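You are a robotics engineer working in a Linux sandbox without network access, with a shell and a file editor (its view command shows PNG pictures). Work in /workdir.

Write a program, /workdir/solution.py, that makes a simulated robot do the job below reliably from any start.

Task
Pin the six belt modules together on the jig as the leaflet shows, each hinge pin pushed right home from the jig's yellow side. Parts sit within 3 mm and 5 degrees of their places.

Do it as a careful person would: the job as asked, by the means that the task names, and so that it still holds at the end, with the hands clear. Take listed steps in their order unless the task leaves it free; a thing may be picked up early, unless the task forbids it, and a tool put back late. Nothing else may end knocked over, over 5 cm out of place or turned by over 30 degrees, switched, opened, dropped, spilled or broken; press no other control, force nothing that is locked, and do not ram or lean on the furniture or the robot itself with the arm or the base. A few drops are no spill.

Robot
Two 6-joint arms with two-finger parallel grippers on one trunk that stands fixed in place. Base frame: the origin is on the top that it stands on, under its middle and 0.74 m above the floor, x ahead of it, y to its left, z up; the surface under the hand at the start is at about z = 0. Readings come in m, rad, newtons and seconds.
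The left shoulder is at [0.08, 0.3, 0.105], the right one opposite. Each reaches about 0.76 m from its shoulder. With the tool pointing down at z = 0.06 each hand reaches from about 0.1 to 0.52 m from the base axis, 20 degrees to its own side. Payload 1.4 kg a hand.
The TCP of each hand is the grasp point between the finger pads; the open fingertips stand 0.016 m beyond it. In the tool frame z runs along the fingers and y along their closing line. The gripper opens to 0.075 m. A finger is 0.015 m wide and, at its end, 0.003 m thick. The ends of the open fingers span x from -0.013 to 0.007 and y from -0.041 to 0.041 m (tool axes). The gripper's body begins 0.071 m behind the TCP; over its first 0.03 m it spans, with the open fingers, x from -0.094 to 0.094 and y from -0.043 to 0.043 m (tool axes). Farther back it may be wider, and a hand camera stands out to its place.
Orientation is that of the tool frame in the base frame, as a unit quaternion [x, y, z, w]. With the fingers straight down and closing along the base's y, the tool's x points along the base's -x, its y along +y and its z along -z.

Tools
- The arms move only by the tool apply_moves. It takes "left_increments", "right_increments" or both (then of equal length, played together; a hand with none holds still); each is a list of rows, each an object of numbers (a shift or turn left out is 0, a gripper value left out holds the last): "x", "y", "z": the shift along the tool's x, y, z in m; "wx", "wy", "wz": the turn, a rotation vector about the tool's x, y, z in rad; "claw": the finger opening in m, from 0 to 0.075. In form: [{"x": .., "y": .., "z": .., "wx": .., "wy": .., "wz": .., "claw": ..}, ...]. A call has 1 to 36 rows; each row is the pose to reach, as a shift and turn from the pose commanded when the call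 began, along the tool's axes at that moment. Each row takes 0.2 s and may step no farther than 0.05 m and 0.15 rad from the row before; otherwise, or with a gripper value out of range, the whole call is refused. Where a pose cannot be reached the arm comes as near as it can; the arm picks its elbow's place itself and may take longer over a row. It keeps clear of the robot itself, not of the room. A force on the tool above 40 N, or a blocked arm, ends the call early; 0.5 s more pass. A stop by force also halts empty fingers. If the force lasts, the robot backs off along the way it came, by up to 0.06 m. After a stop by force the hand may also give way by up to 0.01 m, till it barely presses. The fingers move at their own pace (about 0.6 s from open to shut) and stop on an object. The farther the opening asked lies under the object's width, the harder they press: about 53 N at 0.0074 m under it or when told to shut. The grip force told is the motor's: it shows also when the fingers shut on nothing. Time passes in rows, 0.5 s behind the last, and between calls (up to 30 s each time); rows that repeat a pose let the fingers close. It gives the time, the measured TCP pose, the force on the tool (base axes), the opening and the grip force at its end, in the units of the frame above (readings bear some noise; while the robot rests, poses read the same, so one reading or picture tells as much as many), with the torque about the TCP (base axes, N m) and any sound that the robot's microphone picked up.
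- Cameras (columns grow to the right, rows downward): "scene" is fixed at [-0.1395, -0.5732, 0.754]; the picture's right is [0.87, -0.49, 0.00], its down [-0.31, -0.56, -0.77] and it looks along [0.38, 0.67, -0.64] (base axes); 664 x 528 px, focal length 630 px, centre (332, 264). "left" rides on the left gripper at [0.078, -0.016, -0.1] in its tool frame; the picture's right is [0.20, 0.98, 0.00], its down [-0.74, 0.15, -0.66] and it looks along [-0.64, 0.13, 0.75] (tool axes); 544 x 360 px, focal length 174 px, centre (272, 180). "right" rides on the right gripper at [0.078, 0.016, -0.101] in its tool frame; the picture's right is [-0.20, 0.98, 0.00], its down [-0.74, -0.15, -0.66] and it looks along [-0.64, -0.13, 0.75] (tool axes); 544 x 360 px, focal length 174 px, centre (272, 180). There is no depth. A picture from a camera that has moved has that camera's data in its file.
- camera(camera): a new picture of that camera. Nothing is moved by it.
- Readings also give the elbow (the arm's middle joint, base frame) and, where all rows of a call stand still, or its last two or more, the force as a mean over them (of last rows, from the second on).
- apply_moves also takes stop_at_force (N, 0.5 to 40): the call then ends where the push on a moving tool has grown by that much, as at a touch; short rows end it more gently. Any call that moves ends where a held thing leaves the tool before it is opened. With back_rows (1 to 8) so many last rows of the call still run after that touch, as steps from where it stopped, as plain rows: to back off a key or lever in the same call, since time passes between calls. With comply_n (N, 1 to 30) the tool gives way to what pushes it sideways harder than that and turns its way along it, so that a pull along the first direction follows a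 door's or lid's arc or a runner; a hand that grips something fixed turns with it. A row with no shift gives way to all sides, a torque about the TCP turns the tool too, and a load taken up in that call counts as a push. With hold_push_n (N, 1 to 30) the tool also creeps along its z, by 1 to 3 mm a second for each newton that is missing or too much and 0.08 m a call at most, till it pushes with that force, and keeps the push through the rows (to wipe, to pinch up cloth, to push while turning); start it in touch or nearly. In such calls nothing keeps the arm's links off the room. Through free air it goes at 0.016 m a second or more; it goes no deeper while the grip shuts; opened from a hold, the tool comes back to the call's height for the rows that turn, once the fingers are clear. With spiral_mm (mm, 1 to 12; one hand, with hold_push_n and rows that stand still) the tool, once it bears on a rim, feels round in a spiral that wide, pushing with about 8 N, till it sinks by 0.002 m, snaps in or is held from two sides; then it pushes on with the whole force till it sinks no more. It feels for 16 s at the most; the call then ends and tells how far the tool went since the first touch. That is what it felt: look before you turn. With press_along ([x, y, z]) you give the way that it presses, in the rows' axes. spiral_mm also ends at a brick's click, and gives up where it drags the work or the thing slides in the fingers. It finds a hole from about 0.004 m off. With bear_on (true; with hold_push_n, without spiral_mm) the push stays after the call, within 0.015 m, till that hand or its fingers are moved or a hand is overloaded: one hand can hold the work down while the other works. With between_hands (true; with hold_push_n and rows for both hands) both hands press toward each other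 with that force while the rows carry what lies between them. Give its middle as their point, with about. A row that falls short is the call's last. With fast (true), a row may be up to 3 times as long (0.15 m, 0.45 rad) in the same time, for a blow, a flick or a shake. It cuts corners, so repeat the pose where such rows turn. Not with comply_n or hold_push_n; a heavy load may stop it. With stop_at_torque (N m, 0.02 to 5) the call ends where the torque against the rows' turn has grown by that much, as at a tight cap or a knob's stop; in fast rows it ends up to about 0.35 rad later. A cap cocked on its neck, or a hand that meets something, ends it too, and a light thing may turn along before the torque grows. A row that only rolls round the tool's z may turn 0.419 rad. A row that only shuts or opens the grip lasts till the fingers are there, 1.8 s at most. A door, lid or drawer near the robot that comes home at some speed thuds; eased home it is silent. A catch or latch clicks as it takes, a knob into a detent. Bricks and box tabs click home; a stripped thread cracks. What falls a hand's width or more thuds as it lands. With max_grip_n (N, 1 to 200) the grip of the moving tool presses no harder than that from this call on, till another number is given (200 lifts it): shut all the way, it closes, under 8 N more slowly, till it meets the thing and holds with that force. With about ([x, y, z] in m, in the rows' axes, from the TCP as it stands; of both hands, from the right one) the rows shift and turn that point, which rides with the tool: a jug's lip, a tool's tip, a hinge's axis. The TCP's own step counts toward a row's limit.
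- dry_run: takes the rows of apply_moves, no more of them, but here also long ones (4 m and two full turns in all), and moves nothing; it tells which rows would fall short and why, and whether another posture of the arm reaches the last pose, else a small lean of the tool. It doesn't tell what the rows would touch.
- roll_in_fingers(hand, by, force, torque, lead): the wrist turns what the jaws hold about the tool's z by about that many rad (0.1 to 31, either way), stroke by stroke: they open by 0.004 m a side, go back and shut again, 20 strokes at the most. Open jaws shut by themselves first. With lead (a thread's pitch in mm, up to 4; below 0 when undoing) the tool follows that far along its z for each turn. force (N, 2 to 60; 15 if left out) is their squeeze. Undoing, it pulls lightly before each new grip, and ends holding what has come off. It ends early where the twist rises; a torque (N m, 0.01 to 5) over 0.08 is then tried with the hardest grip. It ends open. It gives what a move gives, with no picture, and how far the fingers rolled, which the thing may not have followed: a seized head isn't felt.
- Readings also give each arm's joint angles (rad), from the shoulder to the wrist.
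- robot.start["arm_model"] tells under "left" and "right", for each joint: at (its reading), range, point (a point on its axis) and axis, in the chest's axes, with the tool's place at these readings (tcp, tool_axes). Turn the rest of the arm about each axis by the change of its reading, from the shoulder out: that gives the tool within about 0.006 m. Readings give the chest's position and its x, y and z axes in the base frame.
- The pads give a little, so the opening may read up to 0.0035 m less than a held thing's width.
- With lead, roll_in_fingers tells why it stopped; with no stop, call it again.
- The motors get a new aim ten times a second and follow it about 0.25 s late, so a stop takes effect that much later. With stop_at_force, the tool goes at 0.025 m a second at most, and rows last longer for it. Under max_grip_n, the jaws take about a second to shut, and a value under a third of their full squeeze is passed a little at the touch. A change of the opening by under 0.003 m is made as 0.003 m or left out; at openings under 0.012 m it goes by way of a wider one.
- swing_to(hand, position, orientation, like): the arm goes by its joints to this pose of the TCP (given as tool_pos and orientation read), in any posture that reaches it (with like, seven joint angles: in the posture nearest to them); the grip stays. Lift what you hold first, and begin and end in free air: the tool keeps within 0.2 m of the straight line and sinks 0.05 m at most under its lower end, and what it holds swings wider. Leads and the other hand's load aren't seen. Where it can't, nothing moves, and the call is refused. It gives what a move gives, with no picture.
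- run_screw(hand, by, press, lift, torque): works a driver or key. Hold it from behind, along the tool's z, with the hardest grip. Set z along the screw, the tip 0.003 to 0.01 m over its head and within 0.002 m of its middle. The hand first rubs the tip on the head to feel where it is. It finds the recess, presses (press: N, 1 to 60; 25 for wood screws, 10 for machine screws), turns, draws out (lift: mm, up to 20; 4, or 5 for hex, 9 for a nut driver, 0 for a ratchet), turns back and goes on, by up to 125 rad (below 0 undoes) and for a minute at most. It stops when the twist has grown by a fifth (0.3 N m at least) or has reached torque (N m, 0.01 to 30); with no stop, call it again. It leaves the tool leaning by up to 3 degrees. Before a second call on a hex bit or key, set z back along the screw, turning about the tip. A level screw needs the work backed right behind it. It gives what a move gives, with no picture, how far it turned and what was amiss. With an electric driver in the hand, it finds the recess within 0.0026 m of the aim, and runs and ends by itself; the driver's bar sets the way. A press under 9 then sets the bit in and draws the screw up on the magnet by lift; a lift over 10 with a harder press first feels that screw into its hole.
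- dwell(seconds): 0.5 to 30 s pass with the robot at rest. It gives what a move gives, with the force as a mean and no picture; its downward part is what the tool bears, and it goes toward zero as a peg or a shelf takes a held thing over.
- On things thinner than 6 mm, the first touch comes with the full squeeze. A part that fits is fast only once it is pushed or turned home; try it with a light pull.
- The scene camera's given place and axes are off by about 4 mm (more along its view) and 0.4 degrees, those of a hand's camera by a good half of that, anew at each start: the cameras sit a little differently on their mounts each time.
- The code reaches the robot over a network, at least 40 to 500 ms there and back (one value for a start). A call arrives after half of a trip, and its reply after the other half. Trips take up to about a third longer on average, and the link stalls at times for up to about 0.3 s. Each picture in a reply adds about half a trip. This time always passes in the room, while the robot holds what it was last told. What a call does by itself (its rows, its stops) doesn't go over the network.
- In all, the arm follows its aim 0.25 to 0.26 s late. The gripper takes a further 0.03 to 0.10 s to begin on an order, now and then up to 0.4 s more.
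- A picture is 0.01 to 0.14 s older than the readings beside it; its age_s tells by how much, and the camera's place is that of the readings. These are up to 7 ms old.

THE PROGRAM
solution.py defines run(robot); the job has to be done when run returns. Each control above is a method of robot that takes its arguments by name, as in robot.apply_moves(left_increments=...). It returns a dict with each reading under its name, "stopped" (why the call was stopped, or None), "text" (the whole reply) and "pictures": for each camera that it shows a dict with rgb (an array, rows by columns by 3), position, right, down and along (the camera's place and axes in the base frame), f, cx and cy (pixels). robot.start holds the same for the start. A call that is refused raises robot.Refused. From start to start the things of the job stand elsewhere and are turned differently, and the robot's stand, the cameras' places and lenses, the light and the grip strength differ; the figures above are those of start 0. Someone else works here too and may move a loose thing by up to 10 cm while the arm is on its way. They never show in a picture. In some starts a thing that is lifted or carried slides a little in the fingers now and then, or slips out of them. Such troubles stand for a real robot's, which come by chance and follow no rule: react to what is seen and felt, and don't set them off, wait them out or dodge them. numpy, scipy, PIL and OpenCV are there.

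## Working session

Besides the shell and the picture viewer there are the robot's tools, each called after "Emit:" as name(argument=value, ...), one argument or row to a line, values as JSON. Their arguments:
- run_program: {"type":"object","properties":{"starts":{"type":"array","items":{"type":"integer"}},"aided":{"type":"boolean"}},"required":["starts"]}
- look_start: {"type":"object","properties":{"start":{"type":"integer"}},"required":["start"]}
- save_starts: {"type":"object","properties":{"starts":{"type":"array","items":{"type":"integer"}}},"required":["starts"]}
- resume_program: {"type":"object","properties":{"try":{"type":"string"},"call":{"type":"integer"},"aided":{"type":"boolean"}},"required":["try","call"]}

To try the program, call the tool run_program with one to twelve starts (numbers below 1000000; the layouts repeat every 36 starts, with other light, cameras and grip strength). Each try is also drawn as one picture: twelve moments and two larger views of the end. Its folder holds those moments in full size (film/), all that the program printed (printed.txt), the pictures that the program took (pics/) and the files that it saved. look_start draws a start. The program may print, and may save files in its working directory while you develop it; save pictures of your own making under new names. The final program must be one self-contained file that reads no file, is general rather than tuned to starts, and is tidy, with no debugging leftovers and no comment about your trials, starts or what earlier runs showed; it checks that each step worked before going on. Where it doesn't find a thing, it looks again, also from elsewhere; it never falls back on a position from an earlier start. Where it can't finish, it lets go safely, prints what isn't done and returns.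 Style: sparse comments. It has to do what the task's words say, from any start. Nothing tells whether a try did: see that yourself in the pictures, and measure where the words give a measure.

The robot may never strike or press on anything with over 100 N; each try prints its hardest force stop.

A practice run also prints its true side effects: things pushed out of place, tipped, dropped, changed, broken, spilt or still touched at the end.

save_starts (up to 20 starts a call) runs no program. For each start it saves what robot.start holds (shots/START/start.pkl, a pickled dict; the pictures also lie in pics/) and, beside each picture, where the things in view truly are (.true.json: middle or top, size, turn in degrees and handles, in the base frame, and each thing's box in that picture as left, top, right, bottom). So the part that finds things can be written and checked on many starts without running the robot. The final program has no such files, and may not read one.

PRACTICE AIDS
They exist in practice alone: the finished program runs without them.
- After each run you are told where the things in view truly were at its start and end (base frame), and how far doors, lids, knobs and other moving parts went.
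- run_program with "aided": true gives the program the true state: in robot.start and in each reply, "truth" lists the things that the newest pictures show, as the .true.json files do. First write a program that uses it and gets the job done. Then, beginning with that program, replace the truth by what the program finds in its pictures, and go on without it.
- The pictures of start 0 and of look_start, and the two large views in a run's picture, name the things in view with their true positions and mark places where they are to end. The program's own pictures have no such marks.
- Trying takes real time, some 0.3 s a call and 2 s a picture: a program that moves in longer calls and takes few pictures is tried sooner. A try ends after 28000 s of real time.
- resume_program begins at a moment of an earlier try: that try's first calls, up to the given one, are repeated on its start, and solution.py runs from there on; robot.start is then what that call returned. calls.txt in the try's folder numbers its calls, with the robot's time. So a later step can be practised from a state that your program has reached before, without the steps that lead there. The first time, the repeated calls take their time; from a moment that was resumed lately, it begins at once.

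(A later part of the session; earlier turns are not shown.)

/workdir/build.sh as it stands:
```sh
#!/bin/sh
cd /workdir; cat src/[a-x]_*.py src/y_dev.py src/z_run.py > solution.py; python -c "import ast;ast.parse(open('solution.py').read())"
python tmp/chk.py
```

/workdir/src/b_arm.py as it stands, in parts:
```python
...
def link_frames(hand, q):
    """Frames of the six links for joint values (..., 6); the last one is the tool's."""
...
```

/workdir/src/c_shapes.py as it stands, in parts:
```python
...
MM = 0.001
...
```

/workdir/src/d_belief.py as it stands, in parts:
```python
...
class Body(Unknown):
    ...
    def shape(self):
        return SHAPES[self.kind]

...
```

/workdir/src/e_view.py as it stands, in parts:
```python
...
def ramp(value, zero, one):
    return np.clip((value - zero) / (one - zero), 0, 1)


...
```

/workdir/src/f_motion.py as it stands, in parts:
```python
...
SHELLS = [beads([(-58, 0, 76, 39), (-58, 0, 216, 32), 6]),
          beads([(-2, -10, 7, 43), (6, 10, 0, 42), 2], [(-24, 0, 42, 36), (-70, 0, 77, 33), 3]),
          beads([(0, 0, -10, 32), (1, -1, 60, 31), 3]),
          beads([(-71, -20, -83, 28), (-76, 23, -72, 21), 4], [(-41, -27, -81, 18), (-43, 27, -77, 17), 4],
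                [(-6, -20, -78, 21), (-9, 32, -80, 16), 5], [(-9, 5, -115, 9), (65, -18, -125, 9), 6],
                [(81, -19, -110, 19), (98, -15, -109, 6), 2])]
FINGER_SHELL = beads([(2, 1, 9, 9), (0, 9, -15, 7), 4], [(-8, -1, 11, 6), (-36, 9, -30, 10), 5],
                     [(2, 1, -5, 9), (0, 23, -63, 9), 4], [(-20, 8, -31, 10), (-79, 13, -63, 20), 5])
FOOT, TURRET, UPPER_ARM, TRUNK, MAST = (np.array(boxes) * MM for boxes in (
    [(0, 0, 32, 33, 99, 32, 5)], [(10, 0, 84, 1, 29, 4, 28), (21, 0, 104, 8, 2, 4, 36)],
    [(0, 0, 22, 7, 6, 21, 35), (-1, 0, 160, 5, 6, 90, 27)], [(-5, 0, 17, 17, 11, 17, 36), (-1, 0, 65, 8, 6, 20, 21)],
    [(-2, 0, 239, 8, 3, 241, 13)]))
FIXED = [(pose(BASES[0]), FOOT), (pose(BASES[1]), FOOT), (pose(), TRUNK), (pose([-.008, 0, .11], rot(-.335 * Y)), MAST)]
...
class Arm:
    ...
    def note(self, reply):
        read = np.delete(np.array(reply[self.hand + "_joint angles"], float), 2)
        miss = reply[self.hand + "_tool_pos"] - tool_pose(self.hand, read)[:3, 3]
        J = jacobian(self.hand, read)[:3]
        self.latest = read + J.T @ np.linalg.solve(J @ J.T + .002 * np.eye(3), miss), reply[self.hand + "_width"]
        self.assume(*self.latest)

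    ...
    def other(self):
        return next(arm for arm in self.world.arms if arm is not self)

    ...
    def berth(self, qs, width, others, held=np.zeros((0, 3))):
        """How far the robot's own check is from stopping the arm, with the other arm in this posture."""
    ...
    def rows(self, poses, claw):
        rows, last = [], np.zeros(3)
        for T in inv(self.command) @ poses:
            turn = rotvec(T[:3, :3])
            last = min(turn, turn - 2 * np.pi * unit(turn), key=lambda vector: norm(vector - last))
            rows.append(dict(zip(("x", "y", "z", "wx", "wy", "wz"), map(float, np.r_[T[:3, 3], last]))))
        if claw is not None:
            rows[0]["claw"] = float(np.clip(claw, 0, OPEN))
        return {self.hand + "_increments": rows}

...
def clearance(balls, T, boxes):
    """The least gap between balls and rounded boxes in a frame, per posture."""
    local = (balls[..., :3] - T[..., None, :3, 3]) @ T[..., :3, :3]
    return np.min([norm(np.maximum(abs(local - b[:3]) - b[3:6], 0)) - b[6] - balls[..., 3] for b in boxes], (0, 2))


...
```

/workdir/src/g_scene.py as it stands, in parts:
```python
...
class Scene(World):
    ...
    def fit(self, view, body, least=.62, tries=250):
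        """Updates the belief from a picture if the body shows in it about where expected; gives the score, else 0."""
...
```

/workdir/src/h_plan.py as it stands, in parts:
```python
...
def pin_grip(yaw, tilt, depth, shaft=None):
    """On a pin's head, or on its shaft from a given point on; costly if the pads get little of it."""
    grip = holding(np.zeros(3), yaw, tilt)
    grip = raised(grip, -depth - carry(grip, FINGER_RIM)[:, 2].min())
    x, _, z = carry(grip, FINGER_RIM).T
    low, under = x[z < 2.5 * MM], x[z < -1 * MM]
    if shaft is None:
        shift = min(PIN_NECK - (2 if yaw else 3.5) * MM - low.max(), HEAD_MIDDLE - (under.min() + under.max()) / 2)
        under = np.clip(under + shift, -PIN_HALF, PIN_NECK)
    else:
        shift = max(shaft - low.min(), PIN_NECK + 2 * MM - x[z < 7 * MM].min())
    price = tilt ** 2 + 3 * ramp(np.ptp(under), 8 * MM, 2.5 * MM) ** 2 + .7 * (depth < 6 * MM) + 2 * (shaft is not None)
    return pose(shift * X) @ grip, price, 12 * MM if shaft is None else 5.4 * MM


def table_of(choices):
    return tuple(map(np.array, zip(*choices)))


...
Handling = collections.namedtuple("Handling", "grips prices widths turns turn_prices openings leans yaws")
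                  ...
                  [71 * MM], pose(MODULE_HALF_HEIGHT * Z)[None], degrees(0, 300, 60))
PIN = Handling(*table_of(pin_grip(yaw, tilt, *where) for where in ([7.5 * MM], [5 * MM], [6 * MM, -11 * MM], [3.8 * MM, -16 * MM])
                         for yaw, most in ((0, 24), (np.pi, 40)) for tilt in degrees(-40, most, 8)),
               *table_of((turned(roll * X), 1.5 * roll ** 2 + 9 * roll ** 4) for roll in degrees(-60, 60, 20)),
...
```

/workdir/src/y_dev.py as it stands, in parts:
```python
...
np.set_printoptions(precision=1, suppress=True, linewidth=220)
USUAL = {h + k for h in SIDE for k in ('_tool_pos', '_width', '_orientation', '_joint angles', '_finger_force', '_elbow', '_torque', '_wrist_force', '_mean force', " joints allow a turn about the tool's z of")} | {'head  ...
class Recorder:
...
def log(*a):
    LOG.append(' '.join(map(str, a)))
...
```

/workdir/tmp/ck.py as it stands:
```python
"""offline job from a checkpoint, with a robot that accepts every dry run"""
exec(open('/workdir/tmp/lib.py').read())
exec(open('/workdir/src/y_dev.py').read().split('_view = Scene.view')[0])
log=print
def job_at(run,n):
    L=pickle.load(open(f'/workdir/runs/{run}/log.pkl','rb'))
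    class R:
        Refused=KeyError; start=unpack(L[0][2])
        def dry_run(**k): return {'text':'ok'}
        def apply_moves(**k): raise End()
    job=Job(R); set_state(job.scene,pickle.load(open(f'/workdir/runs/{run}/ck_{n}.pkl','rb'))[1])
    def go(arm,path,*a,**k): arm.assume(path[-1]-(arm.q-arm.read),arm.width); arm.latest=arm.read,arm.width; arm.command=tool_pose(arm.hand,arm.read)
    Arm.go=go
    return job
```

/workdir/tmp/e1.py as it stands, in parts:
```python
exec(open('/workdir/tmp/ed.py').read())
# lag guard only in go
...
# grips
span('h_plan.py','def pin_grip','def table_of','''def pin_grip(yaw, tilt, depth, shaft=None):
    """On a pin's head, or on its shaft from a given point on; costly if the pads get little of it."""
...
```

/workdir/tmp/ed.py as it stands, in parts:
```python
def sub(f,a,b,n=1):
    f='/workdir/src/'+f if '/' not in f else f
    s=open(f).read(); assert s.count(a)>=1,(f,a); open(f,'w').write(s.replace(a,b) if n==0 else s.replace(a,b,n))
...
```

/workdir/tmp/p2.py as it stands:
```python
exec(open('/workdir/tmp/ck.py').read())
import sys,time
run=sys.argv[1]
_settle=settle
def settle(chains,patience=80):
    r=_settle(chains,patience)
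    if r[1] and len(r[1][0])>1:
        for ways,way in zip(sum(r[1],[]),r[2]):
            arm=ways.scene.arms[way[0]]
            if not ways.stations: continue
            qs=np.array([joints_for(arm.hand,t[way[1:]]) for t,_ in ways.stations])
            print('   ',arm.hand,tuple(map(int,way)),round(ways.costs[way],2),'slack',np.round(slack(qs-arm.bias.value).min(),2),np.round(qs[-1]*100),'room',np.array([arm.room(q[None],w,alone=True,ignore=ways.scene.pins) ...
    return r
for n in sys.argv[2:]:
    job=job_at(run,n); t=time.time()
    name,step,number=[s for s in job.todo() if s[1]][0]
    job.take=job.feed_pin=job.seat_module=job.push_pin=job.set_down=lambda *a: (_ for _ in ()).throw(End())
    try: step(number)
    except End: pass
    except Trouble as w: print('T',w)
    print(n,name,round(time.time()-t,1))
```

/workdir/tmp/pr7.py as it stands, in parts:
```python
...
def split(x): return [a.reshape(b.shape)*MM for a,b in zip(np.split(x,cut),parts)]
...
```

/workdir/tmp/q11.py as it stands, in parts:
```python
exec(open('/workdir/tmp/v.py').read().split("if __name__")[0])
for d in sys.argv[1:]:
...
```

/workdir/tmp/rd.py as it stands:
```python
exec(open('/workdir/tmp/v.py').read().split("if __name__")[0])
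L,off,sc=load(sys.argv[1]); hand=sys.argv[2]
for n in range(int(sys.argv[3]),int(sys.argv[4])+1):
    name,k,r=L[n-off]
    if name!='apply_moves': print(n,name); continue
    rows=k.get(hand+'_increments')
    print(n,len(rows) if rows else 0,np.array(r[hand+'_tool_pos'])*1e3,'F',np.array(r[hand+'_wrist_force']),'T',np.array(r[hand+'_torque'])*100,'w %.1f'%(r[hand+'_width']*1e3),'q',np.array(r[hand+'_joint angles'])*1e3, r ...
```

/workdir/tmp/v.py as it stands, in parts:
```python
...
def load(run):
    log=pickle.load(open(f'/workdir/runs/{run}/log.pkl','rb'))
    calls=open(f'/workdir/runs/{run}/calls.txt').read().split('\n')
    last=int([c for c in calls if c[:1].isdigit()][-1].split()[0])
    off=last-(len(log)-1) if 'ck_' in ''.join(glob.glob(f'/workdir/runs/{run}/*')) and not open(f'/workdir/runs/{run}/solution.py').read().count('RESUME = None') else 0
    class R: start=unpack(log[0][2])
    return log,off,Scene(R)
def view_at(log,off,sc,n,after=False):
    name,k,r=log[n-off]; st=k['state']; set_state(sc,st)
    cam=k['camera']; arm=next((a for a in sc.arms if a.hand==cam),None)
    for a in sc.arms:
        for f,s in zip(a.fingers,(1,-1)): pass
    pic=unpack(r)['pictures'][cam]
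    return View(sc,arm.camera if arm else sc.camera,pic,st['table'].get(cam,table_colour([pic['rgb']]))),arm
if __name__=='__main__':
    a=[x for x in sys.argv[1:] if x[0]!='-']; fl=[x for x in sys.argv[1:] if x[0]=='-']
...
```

```bash
cd /workdir; cat > tmp/s1.py <<'E'
exec(open('/workdir/tmp/v.py').read().split("if __name__")[0])
L,off,sc=load(sys.argv[1]); hand=sys.argv[2]; arm=next(a for a in sc.arms if a.hand==hand)
for n in map(int,sys.argv[3:]):
    name,k,r=L[n-off]
    if name=='camera': v,_=view_at(L,off,sc,n); sc.fit(v,sc.jig); print('cam',n,'q',arm.q*100,'off',arm.offset*1e3,'other',arm.other.read*100); continue
    rows=k[hand+'_increments']
    print(n,len(rows),'clock',r['clock'],L[n-off-1][2].get('clock'), r['text'][:300].replace('\n',' | '))
    for row in rows[:4]+rows[-1:]: print('    ',np.array([row.get(c,0) for c in ('x','y','z','wx','wy','wz')])*1e3)
    arm.note(r)
    print('  read',np.array(r[hand+'_tool_pos'])*1e3, 'berth', arm.berth(arm.read[None],arm.width,arm.other.read)*1e3)
    q=arm.read[None]; width=arm.width
    fingers = [(FINGER_SHELL + [0, width / 2, 0, 0]) * [1, side, 1, 1] for side in (1, -1)]
    hand_ = np.vstack([SHELLS[3], *fingers])
    balls, own, far = arm.balls(q, [*SHELLS[:3], hand_]), link_frames(arm.hand, q), link_frames(arm.other.hand, arm.other.read)
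    names=['footL','footR','trunk','mast','turret','oturret','oupper']
    for nm,(T,boxes) in zip(names,FIXED + [(own[:, 0], TURRET), (far[0], TURRET), (far[1], UPPER_ARM)]):
        g=[clearance(balls[:,i:i+1],T,boxes)[0] for i in range(balls.shape[1])]
        print('     ',nm,round(min(g)*1e3,1),int(np.argmin(g)),balls[0,np.argmin(g)]*1e3)
E
python tmp/s1.py 042_start468 right 169 170 171 195 196 197
```

```text
169 24 clock 412.5 None clock: 412.5 | left_tool_pos: [-0.2863, 0.5491, 0.2998] | left_orientation: [0.906, -0.277, -0.293, -0.127] | left_wrist_force: [0.0, 0.8, 0.4] | left_torque: [0.01, -0.02, 0.04] | left_width: 0.068 | left_finger_force: 0.1 | left_joint angles: [-2.546, 0.456, 0.0, 0.585, 1.454, 1.503, 0.024] | left_elbow: [-0.0529
     [-19.2   8.3 -10.4  10.5 -31.3 -48.9]
     [-35.3  17.1 -18.7  16.4 -59.9 -88.9]
     [ -36.9   19.1  -13.3    0.7  -58.4 -113.5]
     [ -43.8   21.5  -11.   -10.1  -66.5 -167.4]
     [ -178.3   172.2   101.4  -310.6  -379.1 -1502.8]
  read [119.2 285.2  90.3] berth [-22.6]
      footL 13.5 57 [107.5 288.   83.8   6. ]
      footR 284.5 0 [110.2  -9.8 330.5  39. ]
      trunk 184.0 14 [ 87.1 209.6 165.   28. ]
      mast 126.3 0 [110.2  -9.8 330.5  39. ]
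      turret 271.4 0 [110.2  -9.8 330.5  39. ]
      oturret -22.4 40 [105.1 285.3  96.7   7. ]
      oupper -22.6 41 [102.7 280.5 108.2   8. ]
cam 170 q [ 135.8   81.4  101.    88.8  107.  -175.3] off [-41.4  24.3   5.3  65.   -2.5 -11. ] other [-254.7   45.5   58.5  145.5  150.3    2.4]
171 7 clock 414.2 None clock: 414.2 | left_tool_pos: [-0.2863, 0.5491, 0.2998] | left_orientation: [0.906, -0.277, -0.293, -0.127] | left_wrist_force: [-0.3, 0.5, 0.0] | left_torque: [0.0, -0.01, -0.05] | left_width: 0.068 | left_finger_force: 0.1 | left_joint angles: [-2.546, 0.456, 0.0, 0.585, 1.454, 1.503, 0.024] | left_elbow: [-0.052
     [ 1.9  5.4 12.3 10.8 -3.9 -1.7]
     [  4.8  -1.    1.5  39.9  -4.6 -23. ]
     [  4.5  -0.3   2.9  35.6  -3.6 -19.9]
     [  4.2   0.5   4.2  31.3  -2.6 -16.8]
     [ 3.   3.5  9.2 14.7  1.3 -5. ]
  read [117.2 285.9  78.1] berth [3.6]
      footL 3.6 57 [105.5 288.6  71.6   6. ]
      footR 282.1 0 [109.9  -7.6 325.9  39. ]
      trunk 179.3 14 [ 85.7 210.1 152.9  28. ]
      mast 124.4 0 [109.9  -7.6 325.9  39. ]
      turret 270.2 0 [109.9  -7.6 325.9  39. ]
      oturret 13.2 42 [ 98.5 276.2 107.5   9. ]
      oupper 15.4 42 [ 98.5 276.2 107.5   9. ]
195 24 clock 494.2 None clock: 494.2 | left_tool_pos: [-0.2863, 0.5491, 0.3004] | left_orientation: [0.906, -0.277, -0.294, -0.128] | left_wrist_force: [-1.4, -0.4, -1.0] | left_torque: [-0.03, -0.02, -0.01] | left_width: 0.068 | left_finger_force: 0.0 | left_joint angles: [-2.548, 0.454, 0.0, 0.585, 1.454, 1.503, 0.024] | left_elbow: [-0
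     [-19.6   9.3  -9.4  11.9 -30.8 -47.9]
     [-37.2  18.6 -16.6  22.4 -63.5 -84.9]
     [ -37.5   21.1  -11.3    3.8  -57.1 -111. ]
     [ -44.4   23.1   -9.1   -6.9  -65.2 -164.6]
     [ -179.9   165.5   102.6  -304.1  -375.5 -1489.2]
  read [117.6 285.9  88.7] berth [11.3]
      footL 11.3 57 [105.9 288.7  82.2   6. ]
      footR 284.1 0 [109.5  -9.7 330.   39. ]
      trunk 183.3 14 [ 85.7 210.  163.3  28. ]
      mast 125.5 0 [109.5  -9.7 330.   39. ]
      turret 271.1 0 [109.5  -9.7 330.   39. ]
      oturret 14.0 41 [101.2 281.1 106.6   8. ]
      oupper 15.9 41 [101.2 281.1 106.6   8. ]
cam 196 q [ 135.9   81.1  102.3   87.4  106.5 -174.8] off [-42.3  23.8   5.3  67.3  -5.  -10.7] other [-254.7   45.4   58.5  145.4  150.3    2.4]
197 7 clock 495.9 None clock: 495.9 | left_tool_pos: [-0.2862, 0.5491, 0.3005] | left_orientation: [0.906, -0.277, -0.294, -0.128] | left_wrist_force: [0.1, 0.9, 0.5] | left_torque: [-0.03, 0.02, 0.0] | left_width: 0.068 | left_finger_force: 0.1 | left_joint angles: [-2.546, 0.454, 0.0, 0.585, 1.454, 1.503, 0.024] | left_elbow: [-0.0529,
     [ 3.   5.8 13.2  9.3 -2.1 -7.9]
     [  4.9  -1.2   1.8  40.1  -3.3 -24.1]
     [  4.6  -0.5   3.1  35.8  -2.3 -21. ]
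     [  4.3   0.3   4.4  31.5  -1.4 -17.9]
     [ 3.1  3.3  9.5 14.9  2.6 -6.1]
  read [115.3 287.4  78.2] berth [2.1]
      footL 2.1 57 [103.6 290.1  71.8   6. ]
      footR 282.0 0 [109.1  -7.1 325.5  39. ]
      trunk 179.4 14 [ 84.2 211.  152.5  28. ]
      mast 123.5 0 [109.1  -7.1 325.5  39. ]
      turret 270.1 0 [109.1  -7.1 325.5  39. ]
      oturret 11.0 42 [ 96.7 277.4 107.6   9. ]
      oupper 13.2 42 [ 96.7 277.4 107.6   9. ]
```

```bash
cd /workdir; python tmp/p2.py 042_start468 136 155 179 205 2>&1 | cut -c1-220
```

```text
    right (1, 3, 13) 0.02 slack 0.15 [ 123.   24.  193.  102.  144. -190.] room [53.2  3.9 65.7]
    right (1, 0, 13) 0.34 slack 0.3 [105.  84. 104. 108. 147. -51.] room [ 17.9   3.  153.9]
    right (1, 0, 72) 3.45 slack 0.61 [ 99.  62. 143.  79. 138. -55.] room [ 26.4   1.  163.1]
    right (1, 40, 72) 11.59 slack 0.3 [ 135.   81.  107.   80.  120. -176.] room [25.9  1.7  4.9]
PLAN 4 [216.1  -3.7  20.8] right 16.4 turn 3 grip 13 open 0.024 variant 0 rest [300.   79.8   0. ] [(1, 0, 72), (1, 40, 72)]
136 pin 1 is not home 11.0
    right (1, 3, 71) 3.88 slack 0.83 [ 96.  52. 162.  59. 130. -55.] room [ 35.2   1.1 166.9]
    right (1, 55, 71) 15.27 slack 0.25 [ 131.   86.  100.   87.  105. -181.] room [23.3  1.4  4. ]
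    right (1, 3, 71) 3.88 slack 0.83 [ 96.  52. 162.  59. 130. -55.] room [ 35.2   1.1 166.9]
    right (1, 55, 71) 15.27 slack 0.25 [ 131.   86.  100.   87.  105. -181.] room [23.3  1.4  4. ]
PLAN 4 [300.   79.7   4.5] right 19.14 turn 3 grip 71 open 0.024 variant 55 rest None []
155 pin 1 is not home 8.4
    right (1, 3, 71) 3.88 slack 0.83 [ 96.  52. 162.  59. 130. -55.] room [ 35.8   1.1 166.7]
    right (1, 55, 71) 16.59 slack 0.25 [ 131.   85.  100.   87.  105. -180.] room [23.4  1.3  3.1]
    right (1, 3, 71) 3.88 slack 0.83 [ 96.  52. 162.  59. 130. -55.] room [ 35.8   1.1 166.7]
    right (1, 55, 71) 16.59 slack 0.25 [ 131.   85.  100.   87.  105. -180.] room [23.4  1.3  3.1]
PLAN 4 [300.   78.3   4.5] right 20.47 turn 3 grip 71 open 0.024 variant 55 rest None []
179 pin 1 is not home 8.6
T no hand can bring a part to its place
205 pin 1 is not home 39.9
```

```bash
cd /workdir; cat > tmp/s2.py <<'E'
import pickle,glob,re,numpy as np
for f in sorted(glob.glob('runs/0[34]*/log.pkl')):
    try: L=pickle.load(open(f,'rb'))
    except Exception as e: continue
    T=[l.split() for l in open(f.replace('log.pkl','calls.txt'))]
    for i,(name,k,r) in enumerate(L):
        for key in r:
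            if 'out of reach' in key:
                rows=[v for kk,v in k.items() if 'increments' in kk][0]
                prev=[t for t in T if t[0]==str(i-1)]; cur=[t for t in T if t[0]==str(i)]
                print(f[5:17],i,len(rows),'dt',prev and cur and round(float(cur[0][1])-float(prev[0][1]),1), r[key][:100])
E
python tmp/s2.py | tail -45; sed -n 160,176p runs/042_start468/calls.txt; python tmp/rd.py 042_start468 right 159 172 | cut -c1-60
```

```text
031_start235 481 6 dt 0.9 row 1 (row 1: the arm would meet the robot's body; short by 0.014 m and 0.0 rad)
031_start235 482 6 dt 0.9 row 1 (row 1: the arm would meet the robot's body; short by 0.012 m and 0.0 rad)
031_start235 483 3 dt 9.1 row 1 (row 1: the arm would meet the robot's body; short by 0.01 m and 0.087 rad)
031_start235 484 6 dt 0.9 row 1 (row 1: the arm would meet the robot's body; short by 0.014 m and 0.0 rad)
031_start235 485 6 dt 0.9 row 1 (row 1: the arm would meet the robot's body; short by 0.014 m and 0.0 rad)
031_start235 486 6 dt 0.8 row 1 (row 1: the arm would meet the robot's body; short by 0.014 m and 0.0 rad)
031_start235 487 3 dt 9.4 row 1 (row 1: the arm would meet the robot's body; short by 0.011 m and 0.087 rad)
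031_start235 488 6 dt 0.9 row 1 (row 1: the arm would meet the robot's body; short by 0.014 m and 0.0 rad)
031_start235 489 6 dt 0.8 row 1 (row 1: the arm would meet the robot's body; short by 0.014 m and 0.0 rad)
031_start235 490 6 dt 0.9 row 1 (row 1: the arm would meet the robot's body; short by 0.014 m and 0.0 rad)
031_start235 491 3 dt 9.1 row 1 (row 1: the arm would meet the robot's body; short by 0.01 m and 0.087 rad)
031_start235 495 12 dt 2.0 row 5 (row 5: the arm would meet the robot's body; short by 0.006 m and 0.017 rad)
031_start235 510 7 dt 1.2 row 1 (row 1: the arm would meet the robot's body; short by 0.005 m and 0.017 rad)
031_start235 511 6 dt 0.9 row 1 (row 1: the arm would meet the robot's body; short by 0.008 m and 0.0 rad)
031_start235 512 6 dt 0.9 row 1 (row 1: the arm would meet the robot's body; short by 0.014 m and 0.0 rad)
031_start235 513 6 dt 0.9 row 1 (row 1: the arm would meet the robot's body; short by 0.012 m and 0.0 rad)
031_start242 340 9 dt 1.5 row 2 (row 2: the arm would meet the robot's body; short by 0.003 m and 0.0 rad)
031_start242 346 9 dt 1.4 row 2 (row 2: the arm would meet the robot's body; short by 0.009 m and 0.0 rad)
031_start242 352 9 dt 1.4 row 2 (row 2: the arm would meet the robot's body; short by 0.007 m and 0.017 rad)
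031_start242 358 9 dt 1.5 row 2 (row 2: the arm would meet the robot's body; short by 0.007 m and 0.0 rad)
031_start242 364 9 dt 1.5 row 2 (row 2: the arm would meet the robot's body; short by 0.008 m and 0.017 rad)
031_start242 370 9 dt 1.4 row 2 (row 2: the arm would meet the robot's body; short by 0.008 m and 0.017 rad)
031_start242 376 9 dt 1.5 row 2 (row 2: the arm would meet the robot's body; short by 0.008 m and 0.0 rad)
031_start242 382 9 dt 1.4 row 2 (row 2: the arm would meet the robot's body; short by 0.007 m and 0.0 rad)
031_start242 388 9 dt 1.4 row 2 (row 2: the arm would meet the robot's body; short by 0.009 m and 0.017 rad)
031_start242 394 9 dt 1.4 row 2 (row 2: the arm would meet the robot's body; short by 0.007 m and 0.0 rad)
034_start251 206 22 dt 1.9 row 4 (row 4: the arm would meet the robot's body; short by 0.006 m and 0.017 rad)
034_start271 233 6 dt 1.6 row 3 (row 3: joint 4 at its end (1 is at the shoulder); short by 0.01 m and 0.017 rad)
035_start302 270 13 dt 1.4 row 2 (row 2: the arm would meet the robot's body; short by 0.005 m and 0.017 rad)
035_start302 271 6 dt 1.0 row 2 (row 2: the arm would meet the robot's body; short by 0.005 m and 0.0 rad)
035_start302 275 14 dt 1.7 row 3 (row 3: the arm would meet the robot's body; short by 0.007 m and 0.017 rad)
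035_start302 281 13 dt 1.4 row 2 (row 2: the arm would meet the robot's body; short by 0.007 m and 0.035 rad)
035_start302 294 12 dt 2.8 row 11 (row 11: the arm would meet the robot's body; short by 0.008 m and 0.035 rad)
035_start302 298 14 dt 1.6 row 3 (row 3: the arm would meet the robot's body; short by 0.003 m and 0.017 rad)
035_start302 299 8 dt 1.0 row 2 (row 2: the arm would meet the robot's body; short by 0.004 m and 0.0 rad)
035_start302 303 14 dt 1.7 row 3 (row 3: the arm would meet the robot's body; short by 0.004 m and 0.017 rad)
035_start302 307 14 dt 1.6 row 3 (row 3: the arm would meet the robot's body; short by 0.006 m and 0.017 rad)
035_start302 311 14 dt 2.8 row 9 (row 9: the arm would meet the robot's body; short by 0.004 m and 0.017 rad)
035_start302 312 8 dt 1.0 row 2 (row 2: the arm would meet the robot's body; short by 0.003 m and 0.0 rad)
035_start302 316 14 dt 1.6 row 3 (row 3: the arm would meet the robot's body; short by 0.004 m and 0.017 rad)
035_start302 317 6 dt 1.0 row 2 (row 2: the arm would meet the robot's body; short by 0.008 m and 0.0 rad)
035_start302 321 14 dt 1.6 row 3 (row 3: the arm would meet the robot's body; short by 0.004 m and 0.017 rad)
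035_start302 322 6 dt 1.0 row 2 (row 2: the arm would meet the robot's body; short by 0.01 m and 0.0 rad)
042_start468 171 7 dt 1.5 row 1 (row 1: the arm would meet the robot's body; short by 0.003 m and 0.0 rad)
042_start468 197 7 dt 1.5 row 1 (row 1: the arm would meet the robot's body; short by 0.006 m and 0.0 rad)
160 394.1 s camera
161 397.2 s apply_moves
162 398.4 s apply_moves
163 399.5 s apply_moves
164 400.7 s apply_moves
165 400.9 s camera
166 403.3 s apply_moves
167 405.7 s apply_moves
168 405.9 s camera
169 412.5 s apply_moves
170 412.7 s camera
171 414.2 s apply_moves
172 416.2 s apply_moves
173 424.1 s apply_moves
174 428.3 s apply_moves
175 438.2 s apply_moves
176 438.4 s camera
159 16 [293.7  96.7  46. ] F [-0.1  0.1 -0.6] T [-1.  4. -3.
160 camera
161 8 [294.6 104.1  30.1] F [-0.9 -2.7  0.1] T [-2.  1.  2.]
162 2 [296.4 107.7  31.3] F [ 0.5  0.4 -0.2] T [0. 2. 3.] w 
163 2 [295.5 106.8  30.2] F [-1.3 -3.4  0.8] T [ 3. -3. -2.]
164 2 [295.4 106.9  30.4] F [1.2 0.1 1.2] T [-3. -1. -1.] w 
165 camera
166 4 [295.1 106.8  30.3] F [ 1.3 -0.3  0.7] T [-3. -1.  0.]
167 8 [296.4  86.   81.4] F [-0.7 -0.3 -0.7] T [ 2. -6. -3.]
168 camera
169 24 [119.2 285.2  90.3] F [-0.6  0.2  0.3] T [-2.  2. -3.
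170 camera
171 7 [117.2 285.9  78.1] F [-0.5 -2.7  0.2] T [-5. -3. -1.]
172 6 [118.9 285.8 116.1] F [ 0.2 -2.4 -0.3] T [ 3. -5.  1.]
```

```bash
cd /workdir; grep -n "^PIN_\|^ENTRY\|^HEAD\|^HINGES\|^PEGS\|^MODULE_" src/*.py; grep -n -A8 "def hinge\|def out\|def hang\|def stray(" src/g_scene.py; for r in 042_start396 042_start432 040_start1008; do echo == $r; sed -n '/CHECKPOINT pin 1/,/CHECKPOINT pin 2/p' runs/$r/log.txt | grep -v "^      \[" | cut -c1-160; done
```

```text
src/c_shapes.py:122:PEGS = (2.5 - np.arange(6)) * 38 * MM
src/c_shapes.py:123:HINGES = (PEGS[1:] + PEGS[:-1]) / 2
src/c_shapes.py:126:PIN_HALF, PIN_NECK, HEAD_MIDDLE, HEAD_RADIUS = 34 * MM, -22 * MM, -28 * MM, 6 * MM
src/g_scene.py:29:PIN_SLOPE = .068                    # of a pin that lies on the table
src/g_scene.py:30:ENTRY = PIN_HALF - PIN_NECK         # how far a pin is from home when its tip meets the belt
69:    def hinge(self, number, out=0.0):
70-        """The pose of a pin in a hinge, so far short of home."""
71-        module = self.on_jig(self.modules, PEGS[number])
72-        mouth = carry(module.value if module else seat(number), [-BELT_HALF_WIDTH, HINGES[0] - PEGS[0], 0])
73-        return self.jig.pose @ pose(mouth - (PIN_NECK + out) * X)
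74-
75:    def out(self, pin, number):
76-        return -carry(inv(self.hinge(number)), pin.place)[0]
77-
78:    def stray(self, pin, number):
79-        """How far a pin's head is off its hinge's axis."""
80-        return head_of(pin.pose) - head_of(self.hinge(number, self.out(pin, number)))
81-
82:    def hang(self, pin, number, out, droop=0.0):
83-        """Puts a pin into a hinge; the further it stands out, the more it sags and sways about the mouth."""
84-        play, mouth = MM / max(ENTRY - 6 * MM - out, 8 * MM), (PIN_NECK + out) * X
85-        sag = pose(mouth) @ turned(-max(play, droop) * Y) @ pose(-mouth)
86-        pin.put(inv(self.jig.pose) @ self.hinge(number, out) @ sag, HINGED, self.jig)
87-        pin.rock(mouth, [0, .7 * play, play])
88-
89-    def make_way(self, arm):
90-        for other in self.arms:
== 042_start396
CHECKPOINT pin 1 is not home 151
PLAN 4 [216.9  -3.5  20.6] right 16.19 turn 3 grip 13 open 0.024 variant 0 rest [300.   80.2   0. ] [(1, 0, 72), (1, 40, 72)]
   miss [-0.4 -1.1  0.3 -0.8 -3.2 -4.4]
   at part [-0.5 -0.1 -0.2 -1.8  0.7  3. ]
   width 0.0107
   load 0.85 0.87 0.33
   load 0.8 0.83 0.73
CHECKPOINT pin 1 is not home 169
PLAN 4 [300.   80.1   4.5] right 18.73 turn 3 grip 71 open 0.024 variant 55 rest None []
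   miss [ 1.   0.5  1.4  4.6 -0.2 -3.2]
   at part [-0.8 -0.4 -1.  -2.6  3.7  2.8]
   width 0.0044
   load 0.79 0.82 0.48
   miss [-0.   0.1 -1.7 -5.7  0.2 -1.1]
   miss [-0.4  1.1  0.5  2.4  0.6 -0.1]
   miss [-0.5  0.1 -0.6  2.9  0.5  2.6]
   fed 56 [ 0.3 -0.4 -1.3]
   fed 52 [-0.8  0.5 -0.4]
   fed 47 [ 0.5  0.6 -0. ]
   fed 43 [-0.1 -0.2  0.1]
   fed 39 [-0.4 -0.5  0.5]
   fed 34 [0.9 0.5 0.6]
   fed to 37.59359410706076
   fed 34 [-0.7  0.1 -1.3]
   fed to 33.88682829444337
   pin out 33.86609379907243 None [ 0.1 -0.  -2.5]
PUSH 0 left 7.04 lean -30 roll -30 yaw 90
   miss [-0.3  0.4 -1.4 -1.   1.5  1. ]
   miss [ 0.  -0.2 -0.7  2.2 -0.1  0.9]
   pushed [  3.5  -0.2  -1.9   3.  -15.    8.2]
   pin out 3.9307730169816923 None [ 0.  -0.2 -0.2]
TROUBLE pin 1 is not home a pin does not go home
CHECKPOINT pin 1 is not home 225
PUSH 0 right 0.79 lean 10 roll 45 yaw 90
   miss [-2.3 -0.6 -1.4 -3.3  0.5  0.5]
   miss [-0.1  0.5  1.3  5.9  0.8 -1.2]
   miss [-0.   0.8  1.7  1.2 -1.8  1.7]
   miss [ 0.4 -0.1  1.4 -1.8 -2.8 -2. ]
   miss [-0.4 -0.3 -1.  -0.4  2.5 -2.5]
   pushed [-0.6  0.6 -0.2 -2.6 -1.9  2.8]
   pin out -1.677236351503908 0.9852019 [ 0.  -0.2 -0.5]
CHECKPOINT pin 2 is not home 247
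== 042_start432
CHECKPOINT pin 1 is not home 140
PLAN 4 [216.5  -3.6  20.7] right 14.0 turn 3 grip 13 open 0.024 variant 0 rest [300.  80.   0.] [(1, 0, 72), (1, 40, 72)]
   miss [-0.2 -0.9 -0.7 -2.6 -1.7 -5.1]
   at part [-1.4  0.4 -0.5 -3.9 -0.1 -3.8]
   width 0.0107
   load 0.81 0.8 0.09
   load 0.78 0.86 0.77
CHECKPOINT pin 1 is not home 159
PLAN 4 [300.   79.9   4.5] right 18.21 turn 3 grip 71 open 0.024 variant 55 rest None []
   miss [ 0.1  0.1  1.   5.5 -0.4  0.1]
   at part [-1.3  0.2  0.3  3.1  3.   4.4]
   width 0.0046
   load 0.87 0.82 0.35
   miss [-2.   2.   2.   7.2  0.2  6.1]
   miss [-1.  -0.4 -2.3 -2.2  3.2 -1.1]
   miss [ 0.3 -0.1 -0.9 -6.6 -5.3 -4.3]
   miss [-0.4  0.2 -0.8 -7.6 -3.4 -2.6]
   miss [-0.6  0.2  0.1  0.   0.9  0.5]
   fed 56 [ 1.3 -0.3  0.5]
   fed 52 [-1.9  0.3 -0.1]
   fed 47 [ 0.7  0.3 -0.2]
   fed 43 [-0.8 -0.5  0.1]
   fed 39 [ 1.8 -0.7  0.8]
   fed 34 [ 0.  -0.  -0.2]
   fed to 36.273859794079236
   fed 34 [ 0.  -0.7  0.5]
   fed to 35.12449690491548
   fed 34 [ 0.1 -0.8  0.2]
   fed to 34.76063936989429
   pin out 34.7405535128206 None [ 0.1 -0.  -2.7]
PUSH 0 left 7.91 lean -30 roll -30 yaw 90
   miss [-0.2  0.9 -1.5  4.7 -1.  -1. ]
   miss [-0.6 -0.1 -0.1 -2.7  0.7  2.3]
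   pushed [  4.2  -0.   -3.1   3.5 -27.3   3. ]
   pin out 3.857687125009196 0.90661085 [-0.  -0.2 -0.1]
TROUBLE pin 1 is not home a pin does not go home
CHECKPOINT pin 1 is not home 222
PUSH 0 right 0.73 lean 10 roll 45 yaw 90
   miss [-0.9  0.1  2.4  6.1 -0.4  4.7]
   miss [ 0.1 -0.2  0.3  0.   0.4  0.5]
   pushed [-0.1 -0.7 -0.8 -2.5  1.8 -5.4]
   pin out -1.4193305644878418 0.9784566 [ 0.  -0.2 -0.5]
CHECKPOINT pin 2 is not home 238
== 040_start1008
CHECKPOINT pin 1 is not home 140
PLAN 4 [215.4  -4.7  20.7] right 15.56 turn 3 grip 13 open 0.024 variant 0 rest [300.  79.   0.] [(1, 0, 72), (1, 40, 72)]
   miss [-0.9 -0.3  0.1  0.4 -1.9 -5.8]
   at part [-0.3 -1.4 -0.2 -1.6  1.6 -1. ]
   width 0.0105
   load 0.6 0.7 0.36
   load 0.3 0.62 4.98
TROUBLE pin 1 is not home a part is not in the fingers as it was
CHECKPOINT pin 1 is not home 159
PLAN 4 [ 308.4 -420.4  223.6] right 22.23 turn 0 grip 0 open [] variant 1 rest [300.   77.9   0. ] [(1, 0, 71), (1, 55, 71)]
   load 0.54 0.69 1.6
CHECKPOINT pin 1 is not home 167
PLAN 4 [300.   77.8   4.5] right 19.64 turn 3 grip 71 open 0.024 variant 55 rest None []
   miss [-0.3 -1.1 -0.6  1.2 -0.3 -1.2]
   at part [-1.3 -0.5 -0.2 -2.3  1.1  1.8]
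   width 0.0043
   load 0.83 0.89 0.7
   miss [-0.5  0.  -1.7 -4.6 -0.2  0.1]
   miss [-0.4  0.8  0.2 -2.6 -3.1 -0.5]
   miss [ 0.4 -0.3 -1.7 -1.9 -5.4 -3.7]
   miss [-0.2  0.4  0.1 -1.2 -2.7  1. ]
   fed 57 [-0.1 -0.5  0.6]
   fed 53 [-0.2 -0.9 -2.2]
   fed 50 [ 0.6 -0.8  0.1]
   fed 46 [ 0.2 -0.5  0.1]
   fed 42 [ 2.1 -0.5  0.4]
   fed 38 [-2.3  0.6 -0.3]
   fed 34 [ 0.3 -0.4  0.1]
   fed to 37.607498136109754
   fed 34 [-0.5  0.4 -0.3]
   fed to 34.04441130799854
   pin out 34.031490882258346 None [ 0.1 -0.  -2.5]
PUSH 0 left 7.79 lean -30 roll -30 yaw 90
   miss [ 0.1  0.4 -1.1  1.9 -2.3  0.9]
   pushed [  5.5  -0.2  -2.5  -0.1 -22.   10.3]
   pin out 4.665212511921535 0.85324574 [ 0.  -0.1 -0.2]
TROUBLE pin 1 is not home a pin does not go home
CHECKPOINT pin 1 is not home 224
PUSH 0 right 0.8 lean 10 roll 45 yaw 90
   miss [ 0.4 -0.6 -0.2  0.9  4.   1.6]
   pushed [-0.5 -2.5 -2.1 -8.9 -3.  -0.5]
   pin out -1.3498738113805475 0.96574414 [ 0.  -0.1 -0.3]
CHECKPOINT pin 2 is not home 239
```

```bash
cd /workdir; cat src/c_shapes.py
```

```text
# ---------------------------------------------------------------- shapes (drawn in mm)

MM = 0.001
TABLE, WHITE, BLUE, YELLOW, ORANGE, DARK, STEEL, OTHER = range(8)


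def box(x0, x1, y0, y1, z0, z1):
    return np.array(list(itertools.product((x0, x1), (y0, y1), (z0, z1))), float)


def lathe(profile, y=0.0, sides=16):
    angles = (np.arange(sides) + .5) * 2 * np.pi / sides
    return np.array([(x, y + 1.006 * r * np.cos(a), 1.006 * r * np.sin(a)) for x, r in profile for a in angles])


class Solid:
    """A convex piece of one colour."""

    def __init__(self, corners, colour, outlined=True):
        self.corners, self.colour, self.edges = corners * MM, colour, []
        hull = ConvexHull(self.corners)
        self.planes = np.unique(hull.equations.round(7), axis=0)
        self.centre = self.corners.mean(0)
        self.radius = norm(self.corners - self.centre).max()
        normals = hull.equations[:, :3]
        for i, k in itertools.product(range(len(normals) * outlined), range(3)):
            j = hull.neighbors[i, k]
            if j > i and normals[i] @ normals[j] < .9999:
                self.edges.append((*self.corners[np.delete(hull.simplices[i], k)], normals[i], normals[j]))

    def outside(self, points):
        """A lower bound of the distance; below zero inside."""
        beyond = norm(np.maximum(np.maximum(self.corners.min(0) - points, points - self.corners.max(0)), 0))
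        return np.maximum((points @ self.planes[:, :3].T + self.planes[:, 3]).max(-1), np.where(beyond > 0, beyond, -1))

    def entry(self, origin, rays):
        slope = rays @ self.planes[:, :3].T
        with np.errstate(divide="ignore", invalid="ignore"):
            t = -(self.planes[:, :3] @ origin + self.planes[:, 3]) / slope
        near, far = np.where(slope < 0, t, 0).max(1), np.where(slope > 0, t, np.inf).min(1)
        return np.where(near < far - 1e-4, near, np.inf)


class Shape:
    """Solids with sample points on their edges, and coarser blocks to keep clear of."""

    def __init__(self, solids, blocks=(), spacing=1.5 * MM):
        self.solids, self.blocks = solids, [Solid(b, OTHER, False) for b in blocks]
        self.corners = np.vstack([s.corners for s in solids])
        samples = [np.zeros((0, 13))]
        for solid in solids:
            twins = [s for s in solids if s is not solid and s.colour == solid.colour]
            rows = [np.r_[a + (b - a) * (k + .5) / n, unit(b - a), n1, n2, norm(b - a) / n]
                    for a, b, n1, n2 in solid.edges for n in [round(norm(b - a) / spacing)] for k in range(n)]
            rows = np.reshape(rows, (-1, 13))
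            for twin in twins:
                rows = rows[twin.outside(rows[:, :3]) > 1e-5]
            samples.append(rows)
        self.points, self.tangents, self.faces_a, self.faces_b, lengths = np.split(np.vstack(samples), [3, 6, 9, 12], 1)
        self.lengths = lengths[:, 0]


def module_shape(colour):
    """x runs along the hinges; the origin is the middle of the slot."""
    solids, blocks = [], [box(-27.5, 27.5, -10.2, 10.2, -8, 8)]
    for turn in ([1, 1, 1], [-1, -1, 1]):
        solids += [Solid(box(11, 27.5, -10.2, 10.2, -7.9, 7.9) * turn, colour),
                   Solid(box(-11, 11, 5, 10.2, -7.9, 7.9) * turn, colour)]
        for x in (23.3, 4.65, -14.):
            solids += [Solid(lathe([(x - 4.2, 7.6), (x + 4.2, 7.6)], 19.1) * turn, colour),
                       Solid(box(x - 4.2, x + 4.2, 10.2, 19.1, -7.45, 7.45) * turn, colour, False)]
        blocks.append(lathe([(-18.2, 7.8), (27.5, 7.8)], 19.1, 8) * turn)
    if colour == BLUE:
        blocks.append(box(-26.8, 26.8, -2.3, 2.3, 7.9, 35.9))
        solids.append(Solid(blocks[-1], colour))
    return Shape(solids, blocks)


def jig_shape():
    blocks = [box(-29.6, 29.6, -149.7, 149.7, 0, 5.1), box(-17.9, 17.9, -124.6, 124.6, 5.1, 35.2)]
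    solids = [Solid(b, DARK) for b in blocks]
    solids += [Solid(box(-29.7, -17.9, -125, 125, 5.1, 5.3), YELLOW), Solid(box(-18.1, -17.9, -125, 125, 5.7, 29.5), YELLOW)]
    for y in PEGS / MM:
        peg = np.vstack([box(-10.5, 10.5, -4.5, 4.5, 35.2, 43.2), box(-8.65, 8.65, -2.7, 2.7, 49.4, 49.4)])
        solids.append(Solid(peg + y * Y, STEEL))
    return Shape(solids, blocks + [box(-10.5, 10.5, -99.5, 99.5, 35.2, 49.4)], 2 * MM)


def pin_shape():
    """x runs from the head to the tip."""
    head, shaft = [(-34, 6), (-22, 6)], [(-22, 2.58), (28, 2.58), (34, 1.2)]
    return Shape([Solid(lathe(head), ORANGE), Solid(lathe(shaft, sides=12), STEEL)],
                 [lathe(head, sides=8), lathe(shaft, sides=8)], 1.0 * MM)


def rack_shape():
    rails = (-23.7, -17.8), (17.3, 23)
    blocks = [box(-24.1, 26.5, -104.6, 104.6, .8, 3.7)] + [box(*x, -104.5, 104.5, 3.7, 17.1) for x in rails]
    middles = [y * Y for y in CRADLES[:, 1] / MM]
    lugs = [box(*x, 3.6 * side, 6.1 * side, 17.1, 20.8) + y for x in rails for y in middles for side in (1, -1)]
    return Shape([Solid(b, DARK) for b in blocks + lugs], blocks + [box(*rails[0], -6.5, 6.5, 17, 22) + y for y in middles], 2 * MM)


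def leaflet_shape():
    """The printed side faces -x; the origin is the middle of its foot."""
    prism = np.array([(x, y, z) for y in (-210, 210) for x, z in ((0, 0), (193, 0), (116, 265), (108, 265))], float)
    return Shape([Solid(prism, OTHER, False)], [prism])


def finger_shape(side):
    """In the tool's axes, with the pad at y = 0."""
    cuts = [[(6, 0, 14.2), (6, 2.7, 14.2), (-5.8, 0, 13.3), (-5.8, 2.7, 13.3)],
            [(6.4, .7, -12.8), (6.4, 7.3, -12.8), (-29.6, .9, -12.8), (-29.6, 3.6, -12.8)],
            [(6.4, 3.4, -54.5), (6.4, 24.8, -54.5), (-57.5, 2.3, -54.5), (-57.5, 5, -54.5)]]
    solids = [Solid(np.array(a + b) * [1, side, 1], DARK) for a, b in zip(cuts, cuts[1:])]
    blocks = [np.array(cuts[0] + cuts[1]), np.vstack([box(-31, 6.4, 1, 9, -12.8, -12.8), box(-60, 6.4, 3, 25, -54.5, -54.5)])]
    return Shape(solids + [Solid(box(-60, 8, 1, 27, -71, -54.5) * [1, side, 1], DARK, False)], blocks, 2 * MM)


PEGS = (2.5 - np.arange(6)) * 38 * MM
HINGES = (PEGS[1:] + PEGS[:-1]) / 2
BELT = (WHITE, BLUE, WHITE, WHITE, BLUE, WHITE)     # the leaflet's order, from the left
BELT_HEIGHT, BELT_HALF_WIDTH, MODULE_HALF_HEIGHT = 43.2 * MM, 27.5 * MM, 8 * MM
PIN_HALF, PIN_NECK, HEAD_MIDDLE, HEAD_RADIUS = 34 * MM, -22 * MM, -28 * MM, 6 * MM
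CRADLES = np.array([(-3.4, y, 20.6) for y in (86, 41, 0, -45, -86)]) * MM

SHAPES = {WHITE: module_shape(WHITE), BLUE: module_shape(BLUE), ORANGE: pin_shape(), "jig": jig_shape(),
          "rack": rack_shape(), "leaflet": leaflet_shape(), "finger+": finger_shape(1), "finger-": finger_shape(-1),
          "palm": Shape([Solid(box(-94, 12, -45, 45, -92, -57), DARK, False)])}
```

```bash
cd /workdir; cp -r src old/src_042; cat tmp/ed.py; cat tmp/lib.py | head -20; python - <<'E'
exec(open('tmp/ed.py').read())
sub('h_plan','''    price = tilt ** 2 + 3 * ramp(np.ptp(under), 8 * MM, 2.5 * MM) ** 2 + .7 * (depth < 6 * MM) + 2 * (shaft is not None)
''','''    price = tilt ** 2 + 3 * ramp(np.ptp(under), 8 * MM, 2.5 * MM) ** 2 + .7 * (depth < 6 * MM) + (depth < 3.5 * MM)
    price += 2 * (shaft is not None)
''')
sub('h_plan','''PIN = Handling(*table_of(pin_grip(yaw, tilt, *where) for where in ([7.5 * MM], [5 * MM], [6 * MM, -11 * MM], [3.8 * MM, -16 * MM])
''','''PIN = Handling(*table_of(pin_grip(yaw, tilt, *np.array(where) * MM) for where in ([7.5], [5], [6, -11], [3.8, -16], [3.2, -8])
''')
E
./build.sh; python tmp/p2.py 042_start468 136 155 179 205 2>&1 | cut -c1-220
```

```text
def sub(f,a,b,n=1):
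    f='/workdir/src/'+f if '/' not in f else f
    s=open(f).read(); assert s.count(a)>=1,(f,a); open(f,'w').write(s.replace(a,b) if n==0 else s.replace(a,b,n))
def span(f,a,b,new):
    f='/workdir/src/'+f
    s=open(f).read(); i=s.index(a); j=s.index(b,i+1) if b else len(s); open(f,'w').write(s[:i]+new+s[j:])
import glob,pickle,time,sys,json,re
exec(compile(''.join(open(f).read() for f in sorted(glob.glob('/workdir/src/[a-x]_*.py'))),'/workdir/solution.py','exec'))
np.set_printoptions(precision=1,suppress=True,linewidth=220)
def unpack(r):
    if 'pictures' in r: r={**r,'pictures':{c:{**p,'rgb':cv2.imdecode(p['rgb'],1)} for c,p in r['pictures'].items()}}
    return r
class End(Exception): pass
class Replay:
    Refused=KeyError
    def __init__(s,run):
        s.log=pickle.load(open(f'/workdir/runs/{run}/log.pkl','rb')); s.start=unpack(s.log[0][2]); s.k=0
    def __getattr__(s,name):
        def call(**k):
            s.k+=1
            if s.k>=len(s.log) or s.log[s.k][0]!=name: raise End(f'{s.k} {name}')
            return unpack(s.log[s.k][2])
        return call
def overlay(view,bodies,sc=2,gam=.7):
    im=cv2.resize(((view.rgb[:,:,::-1]/255.)**gam*255).astype(np.uint8),None,fx=sc,fy=sc,interpolation=cv2.INTER_CUBIC)
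    for b in bodies:
    right (1, 3, 13) 0.02 slack 0.15 [ 123.   24.  193.  102.  144. -190.] room [53.2  3.9 65.7]
    right (1, 0, 13) 0.34 slack 0.3 [105.  84. 104. 108. 147. -51.] room [ 17.9   3.  153.9]
    right (1, 0, 72) 3.45 slack 0.61 [ 99.  62. 143.  79. 138. -55.] room [ 26.4   1.  163.1]
    right (1, 40, 72) 11.59 slack 0.3 [ 135.   81.  107.   80.  120. -176.] room [25.9  1.7  4.9]
PLAN 4 [216.1  -3.7  20.8] right 16.4 turn 3 grip 13 open 0.024 variant 0 rest [300.   79.8   0. ] [(1, 0, 72), (1, 40, 72)]
136 pin 1 is not home 11.0
    right (1, 3, 71) 3.88 slack 0.83 [ 96.  52. 162.  59. 130. -55.] room [ 35.2   1.1 166.9]
    right (1, 55, 71) 15.27 slack 0.25 [ 131.   86.  100.   87.  105. -181.] room [23.3  1.4  4. ]
    right (1, 3, 71) 3.88 slack 0.83 [ 96.  52. 162.  59. 130. -55.] room [ 35.2   1.1 166.9]
    right (1, 55, 71) 15.27 slack 0.25 [ 131.   86.  100.   87.  105. -181.] room [23.3  1.4  4. ]
PLAN 4 [300.   79.7   4.5] right 19.14 turn 3 grip 71 open 0.024 variant 55 rest None []
155 pin 1 is not home 8.2
    right (1, 3, 71) 3.88 slack 0.83 [ 96.  52. 162.  59. 130. -55.] room [ 35.8   1.1 166.7]
    right (1, 55, 71) 16.59 slack 0.25 [ 131.   85.  100.   87.  105. -180.] room [23.4  1.3  3.1]
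    right (1, 3, 71) 3.88 slack 0.83 [ 96.  52. 162.  59. 130. -55.] room [ 35.8   1.1 166.7]
    right (1, 55, 71) 16.59 slack 0.25 [ 131.   85.  100.   87.  105. -180.] room [23.4  1.3  3.1]
PLAN 4 [300.   78.3   4.5] right 20.47 turn 3 grip 71 open 0.024 variant 55 rest None []
179 pin 1 is not home 8.1
T no hand can bring a part to its place
205 pin 1 is not home 41.8Traceback (most recent call last):
  File "<stdin>", line 2, in <module>
  File "<string>", line 3, in sub
FileNotFoundError: [Errno 2] No such file or directory: '/workdir/src/h_plan'
```

```bash
cd /workdir; python - <<'E'
exec(open('tmp/ed.py').read())
sub('h_plan.py','''    price = tilt ** 2 + 3 * ramp(np.ptp(under), 8 * MM, 2.5 * MM) ** 2 + .7 * (depth < 6 * MM) + 2 * (shaft is not None)
''','''    price = tilt ** 2 + 3 * ramp(np.ptp(under), 8 * MM, 2.5 * MM) ** 2 + .7 * (depth < 6 * MM) + (depth < 3.5 * MM)
    price += 2 * (shaft is not None)
''')
sub('h_plan.py','''PIN = Handling(*table_of(pin_grip(yaw, tilt, *where) for where in ([7.5 * MM], [5 * MM], [6 * MM, -11 * MM], [3.8 * MM, -16 * MM])
''','''PIN = Handling(*table_of(pin_grip(yaw, tilt, *np.array(where) * MM) for where in ([7.5], [5], [6, -11], [3.8, -16], [3.2, -8])
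''')
E
./build.sh; python tmp/p2.py 042_start468 136 155 179 205 2>&1 | cut -c1-220
```

```text
    right (1, 3, 93) 4.39 slack 0.06 [ 114.   28.  186.  106.  144. -199.] room [56.2  6.  96.4]
    right (1, 56, 93) 14.94 slack 0.36 [ 138.   65.  145.   36.  132. -170.] room [16.7  1.5  4.4]
    right (1, 3, 13) 0.02 slack 0.15 [ 123.   24.  193.  102.  144. -190.] room [53.2  3.9 65.7]
    right (1, 0, 13) 0.34 slack 0.3 [105.  84. 104. 108. 147. -51.] room [ 17.9   3.  153.9]
    right (1, 0, 72) 3.45 slack 0.61 [ 99.  62. 143.  79. 138. -55.] room [ 26.4   1.  163.1]
    right (1, 40, 72) 11.59 slack 0.3 [ 135.   81.  107.   80.  120. -176.] room [25.9  1.7  4.9]
PLAN 4 [216.1  -3.7  20.8] right 16.4 turn 3 grip 13 open 0.024 variant 0 rest [300.   79.8   0. ] [(1, 0, 72), (1, 40, 72)]
136 pin 1 is not home 13.6
    right (1, 3, 71) 3.88 slack 0.83 [ 96.  52. 162.  59. 130. -55.] room [ 35.2   1.1 166.9]
    right (1, 55, 71) 15.27 slack 0.25 [ 131.   86.  100.   87.  105. -181.] room [23.3  1.4  4. ]
    right (1, 3, 71) 3.88 slack 0.83 [ 96.  52. 162.  59. 130. -55.] room [ 35.2   1.1 166.9]
    right (1, 55, 71) 15.27 slack 0.25 [ 131.   86.  100.   87.  105. -181.] room [23.3  1.4  4. ]
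PLAN 4 [300.   79.7   4.5] right 19.14 turn 3 grip 71 open 0.024 variant 55 rest None []
155 pin 1 is not home 10.3
    right (1, 3, 93) 4.52 slack 0.42 [101.  71. 128.  98. 146. -55.] room [ 20.6   0.9 156.5]
    right (1, 56, 93) 15.63 slack 0.36 [ 138.   65.  146.   36.  133. -170.] room [16.7  1.6  3.9]
    right (1, 3, 93) 4.52 slack 0.42 [101.  71. 128.  98. 146. -55.] room [ 20.6   0.9 156.5]
    right (1, 56, 93) 15.63 slack 0.36 [ 138.   65.  146.   36.  133. -170.] room [16.7  1.6  3.9]
PLAN 4 [300.   78.3   4.5] right 20.15 turn 3 grip 93 open 0.024 variant 56 rest None []
179 pin 1 is not home 10.3
    right (1, 3, 93) 4.43 slack 0.46 [100.  71. 129.  95. 162.  21.] room [ 24.8   0.9 152.9]
    right (1, 56, 93) 15.84 slack 0.37 [ 138.   65.  146.   36.  133. -170.] room [16.7  1.6  3.8]
    right (1, 3, 93) 4.43 slack 0.46 [100.  71. 129.  95. 162.  21.] room [ 24.8   0.9 152.9]
    right (1, 56, 93) 15.84 slack 0.37 [ 138.   65.  146.   36.  133. -170.] room [16.7  1.6  3.8]
PLAN 4 [299.9  78.2   4.5] right 20.27 turn 3 grip 93 open 0.024 variant 56 rest None []
205 pin 1 is not home 10.3
```

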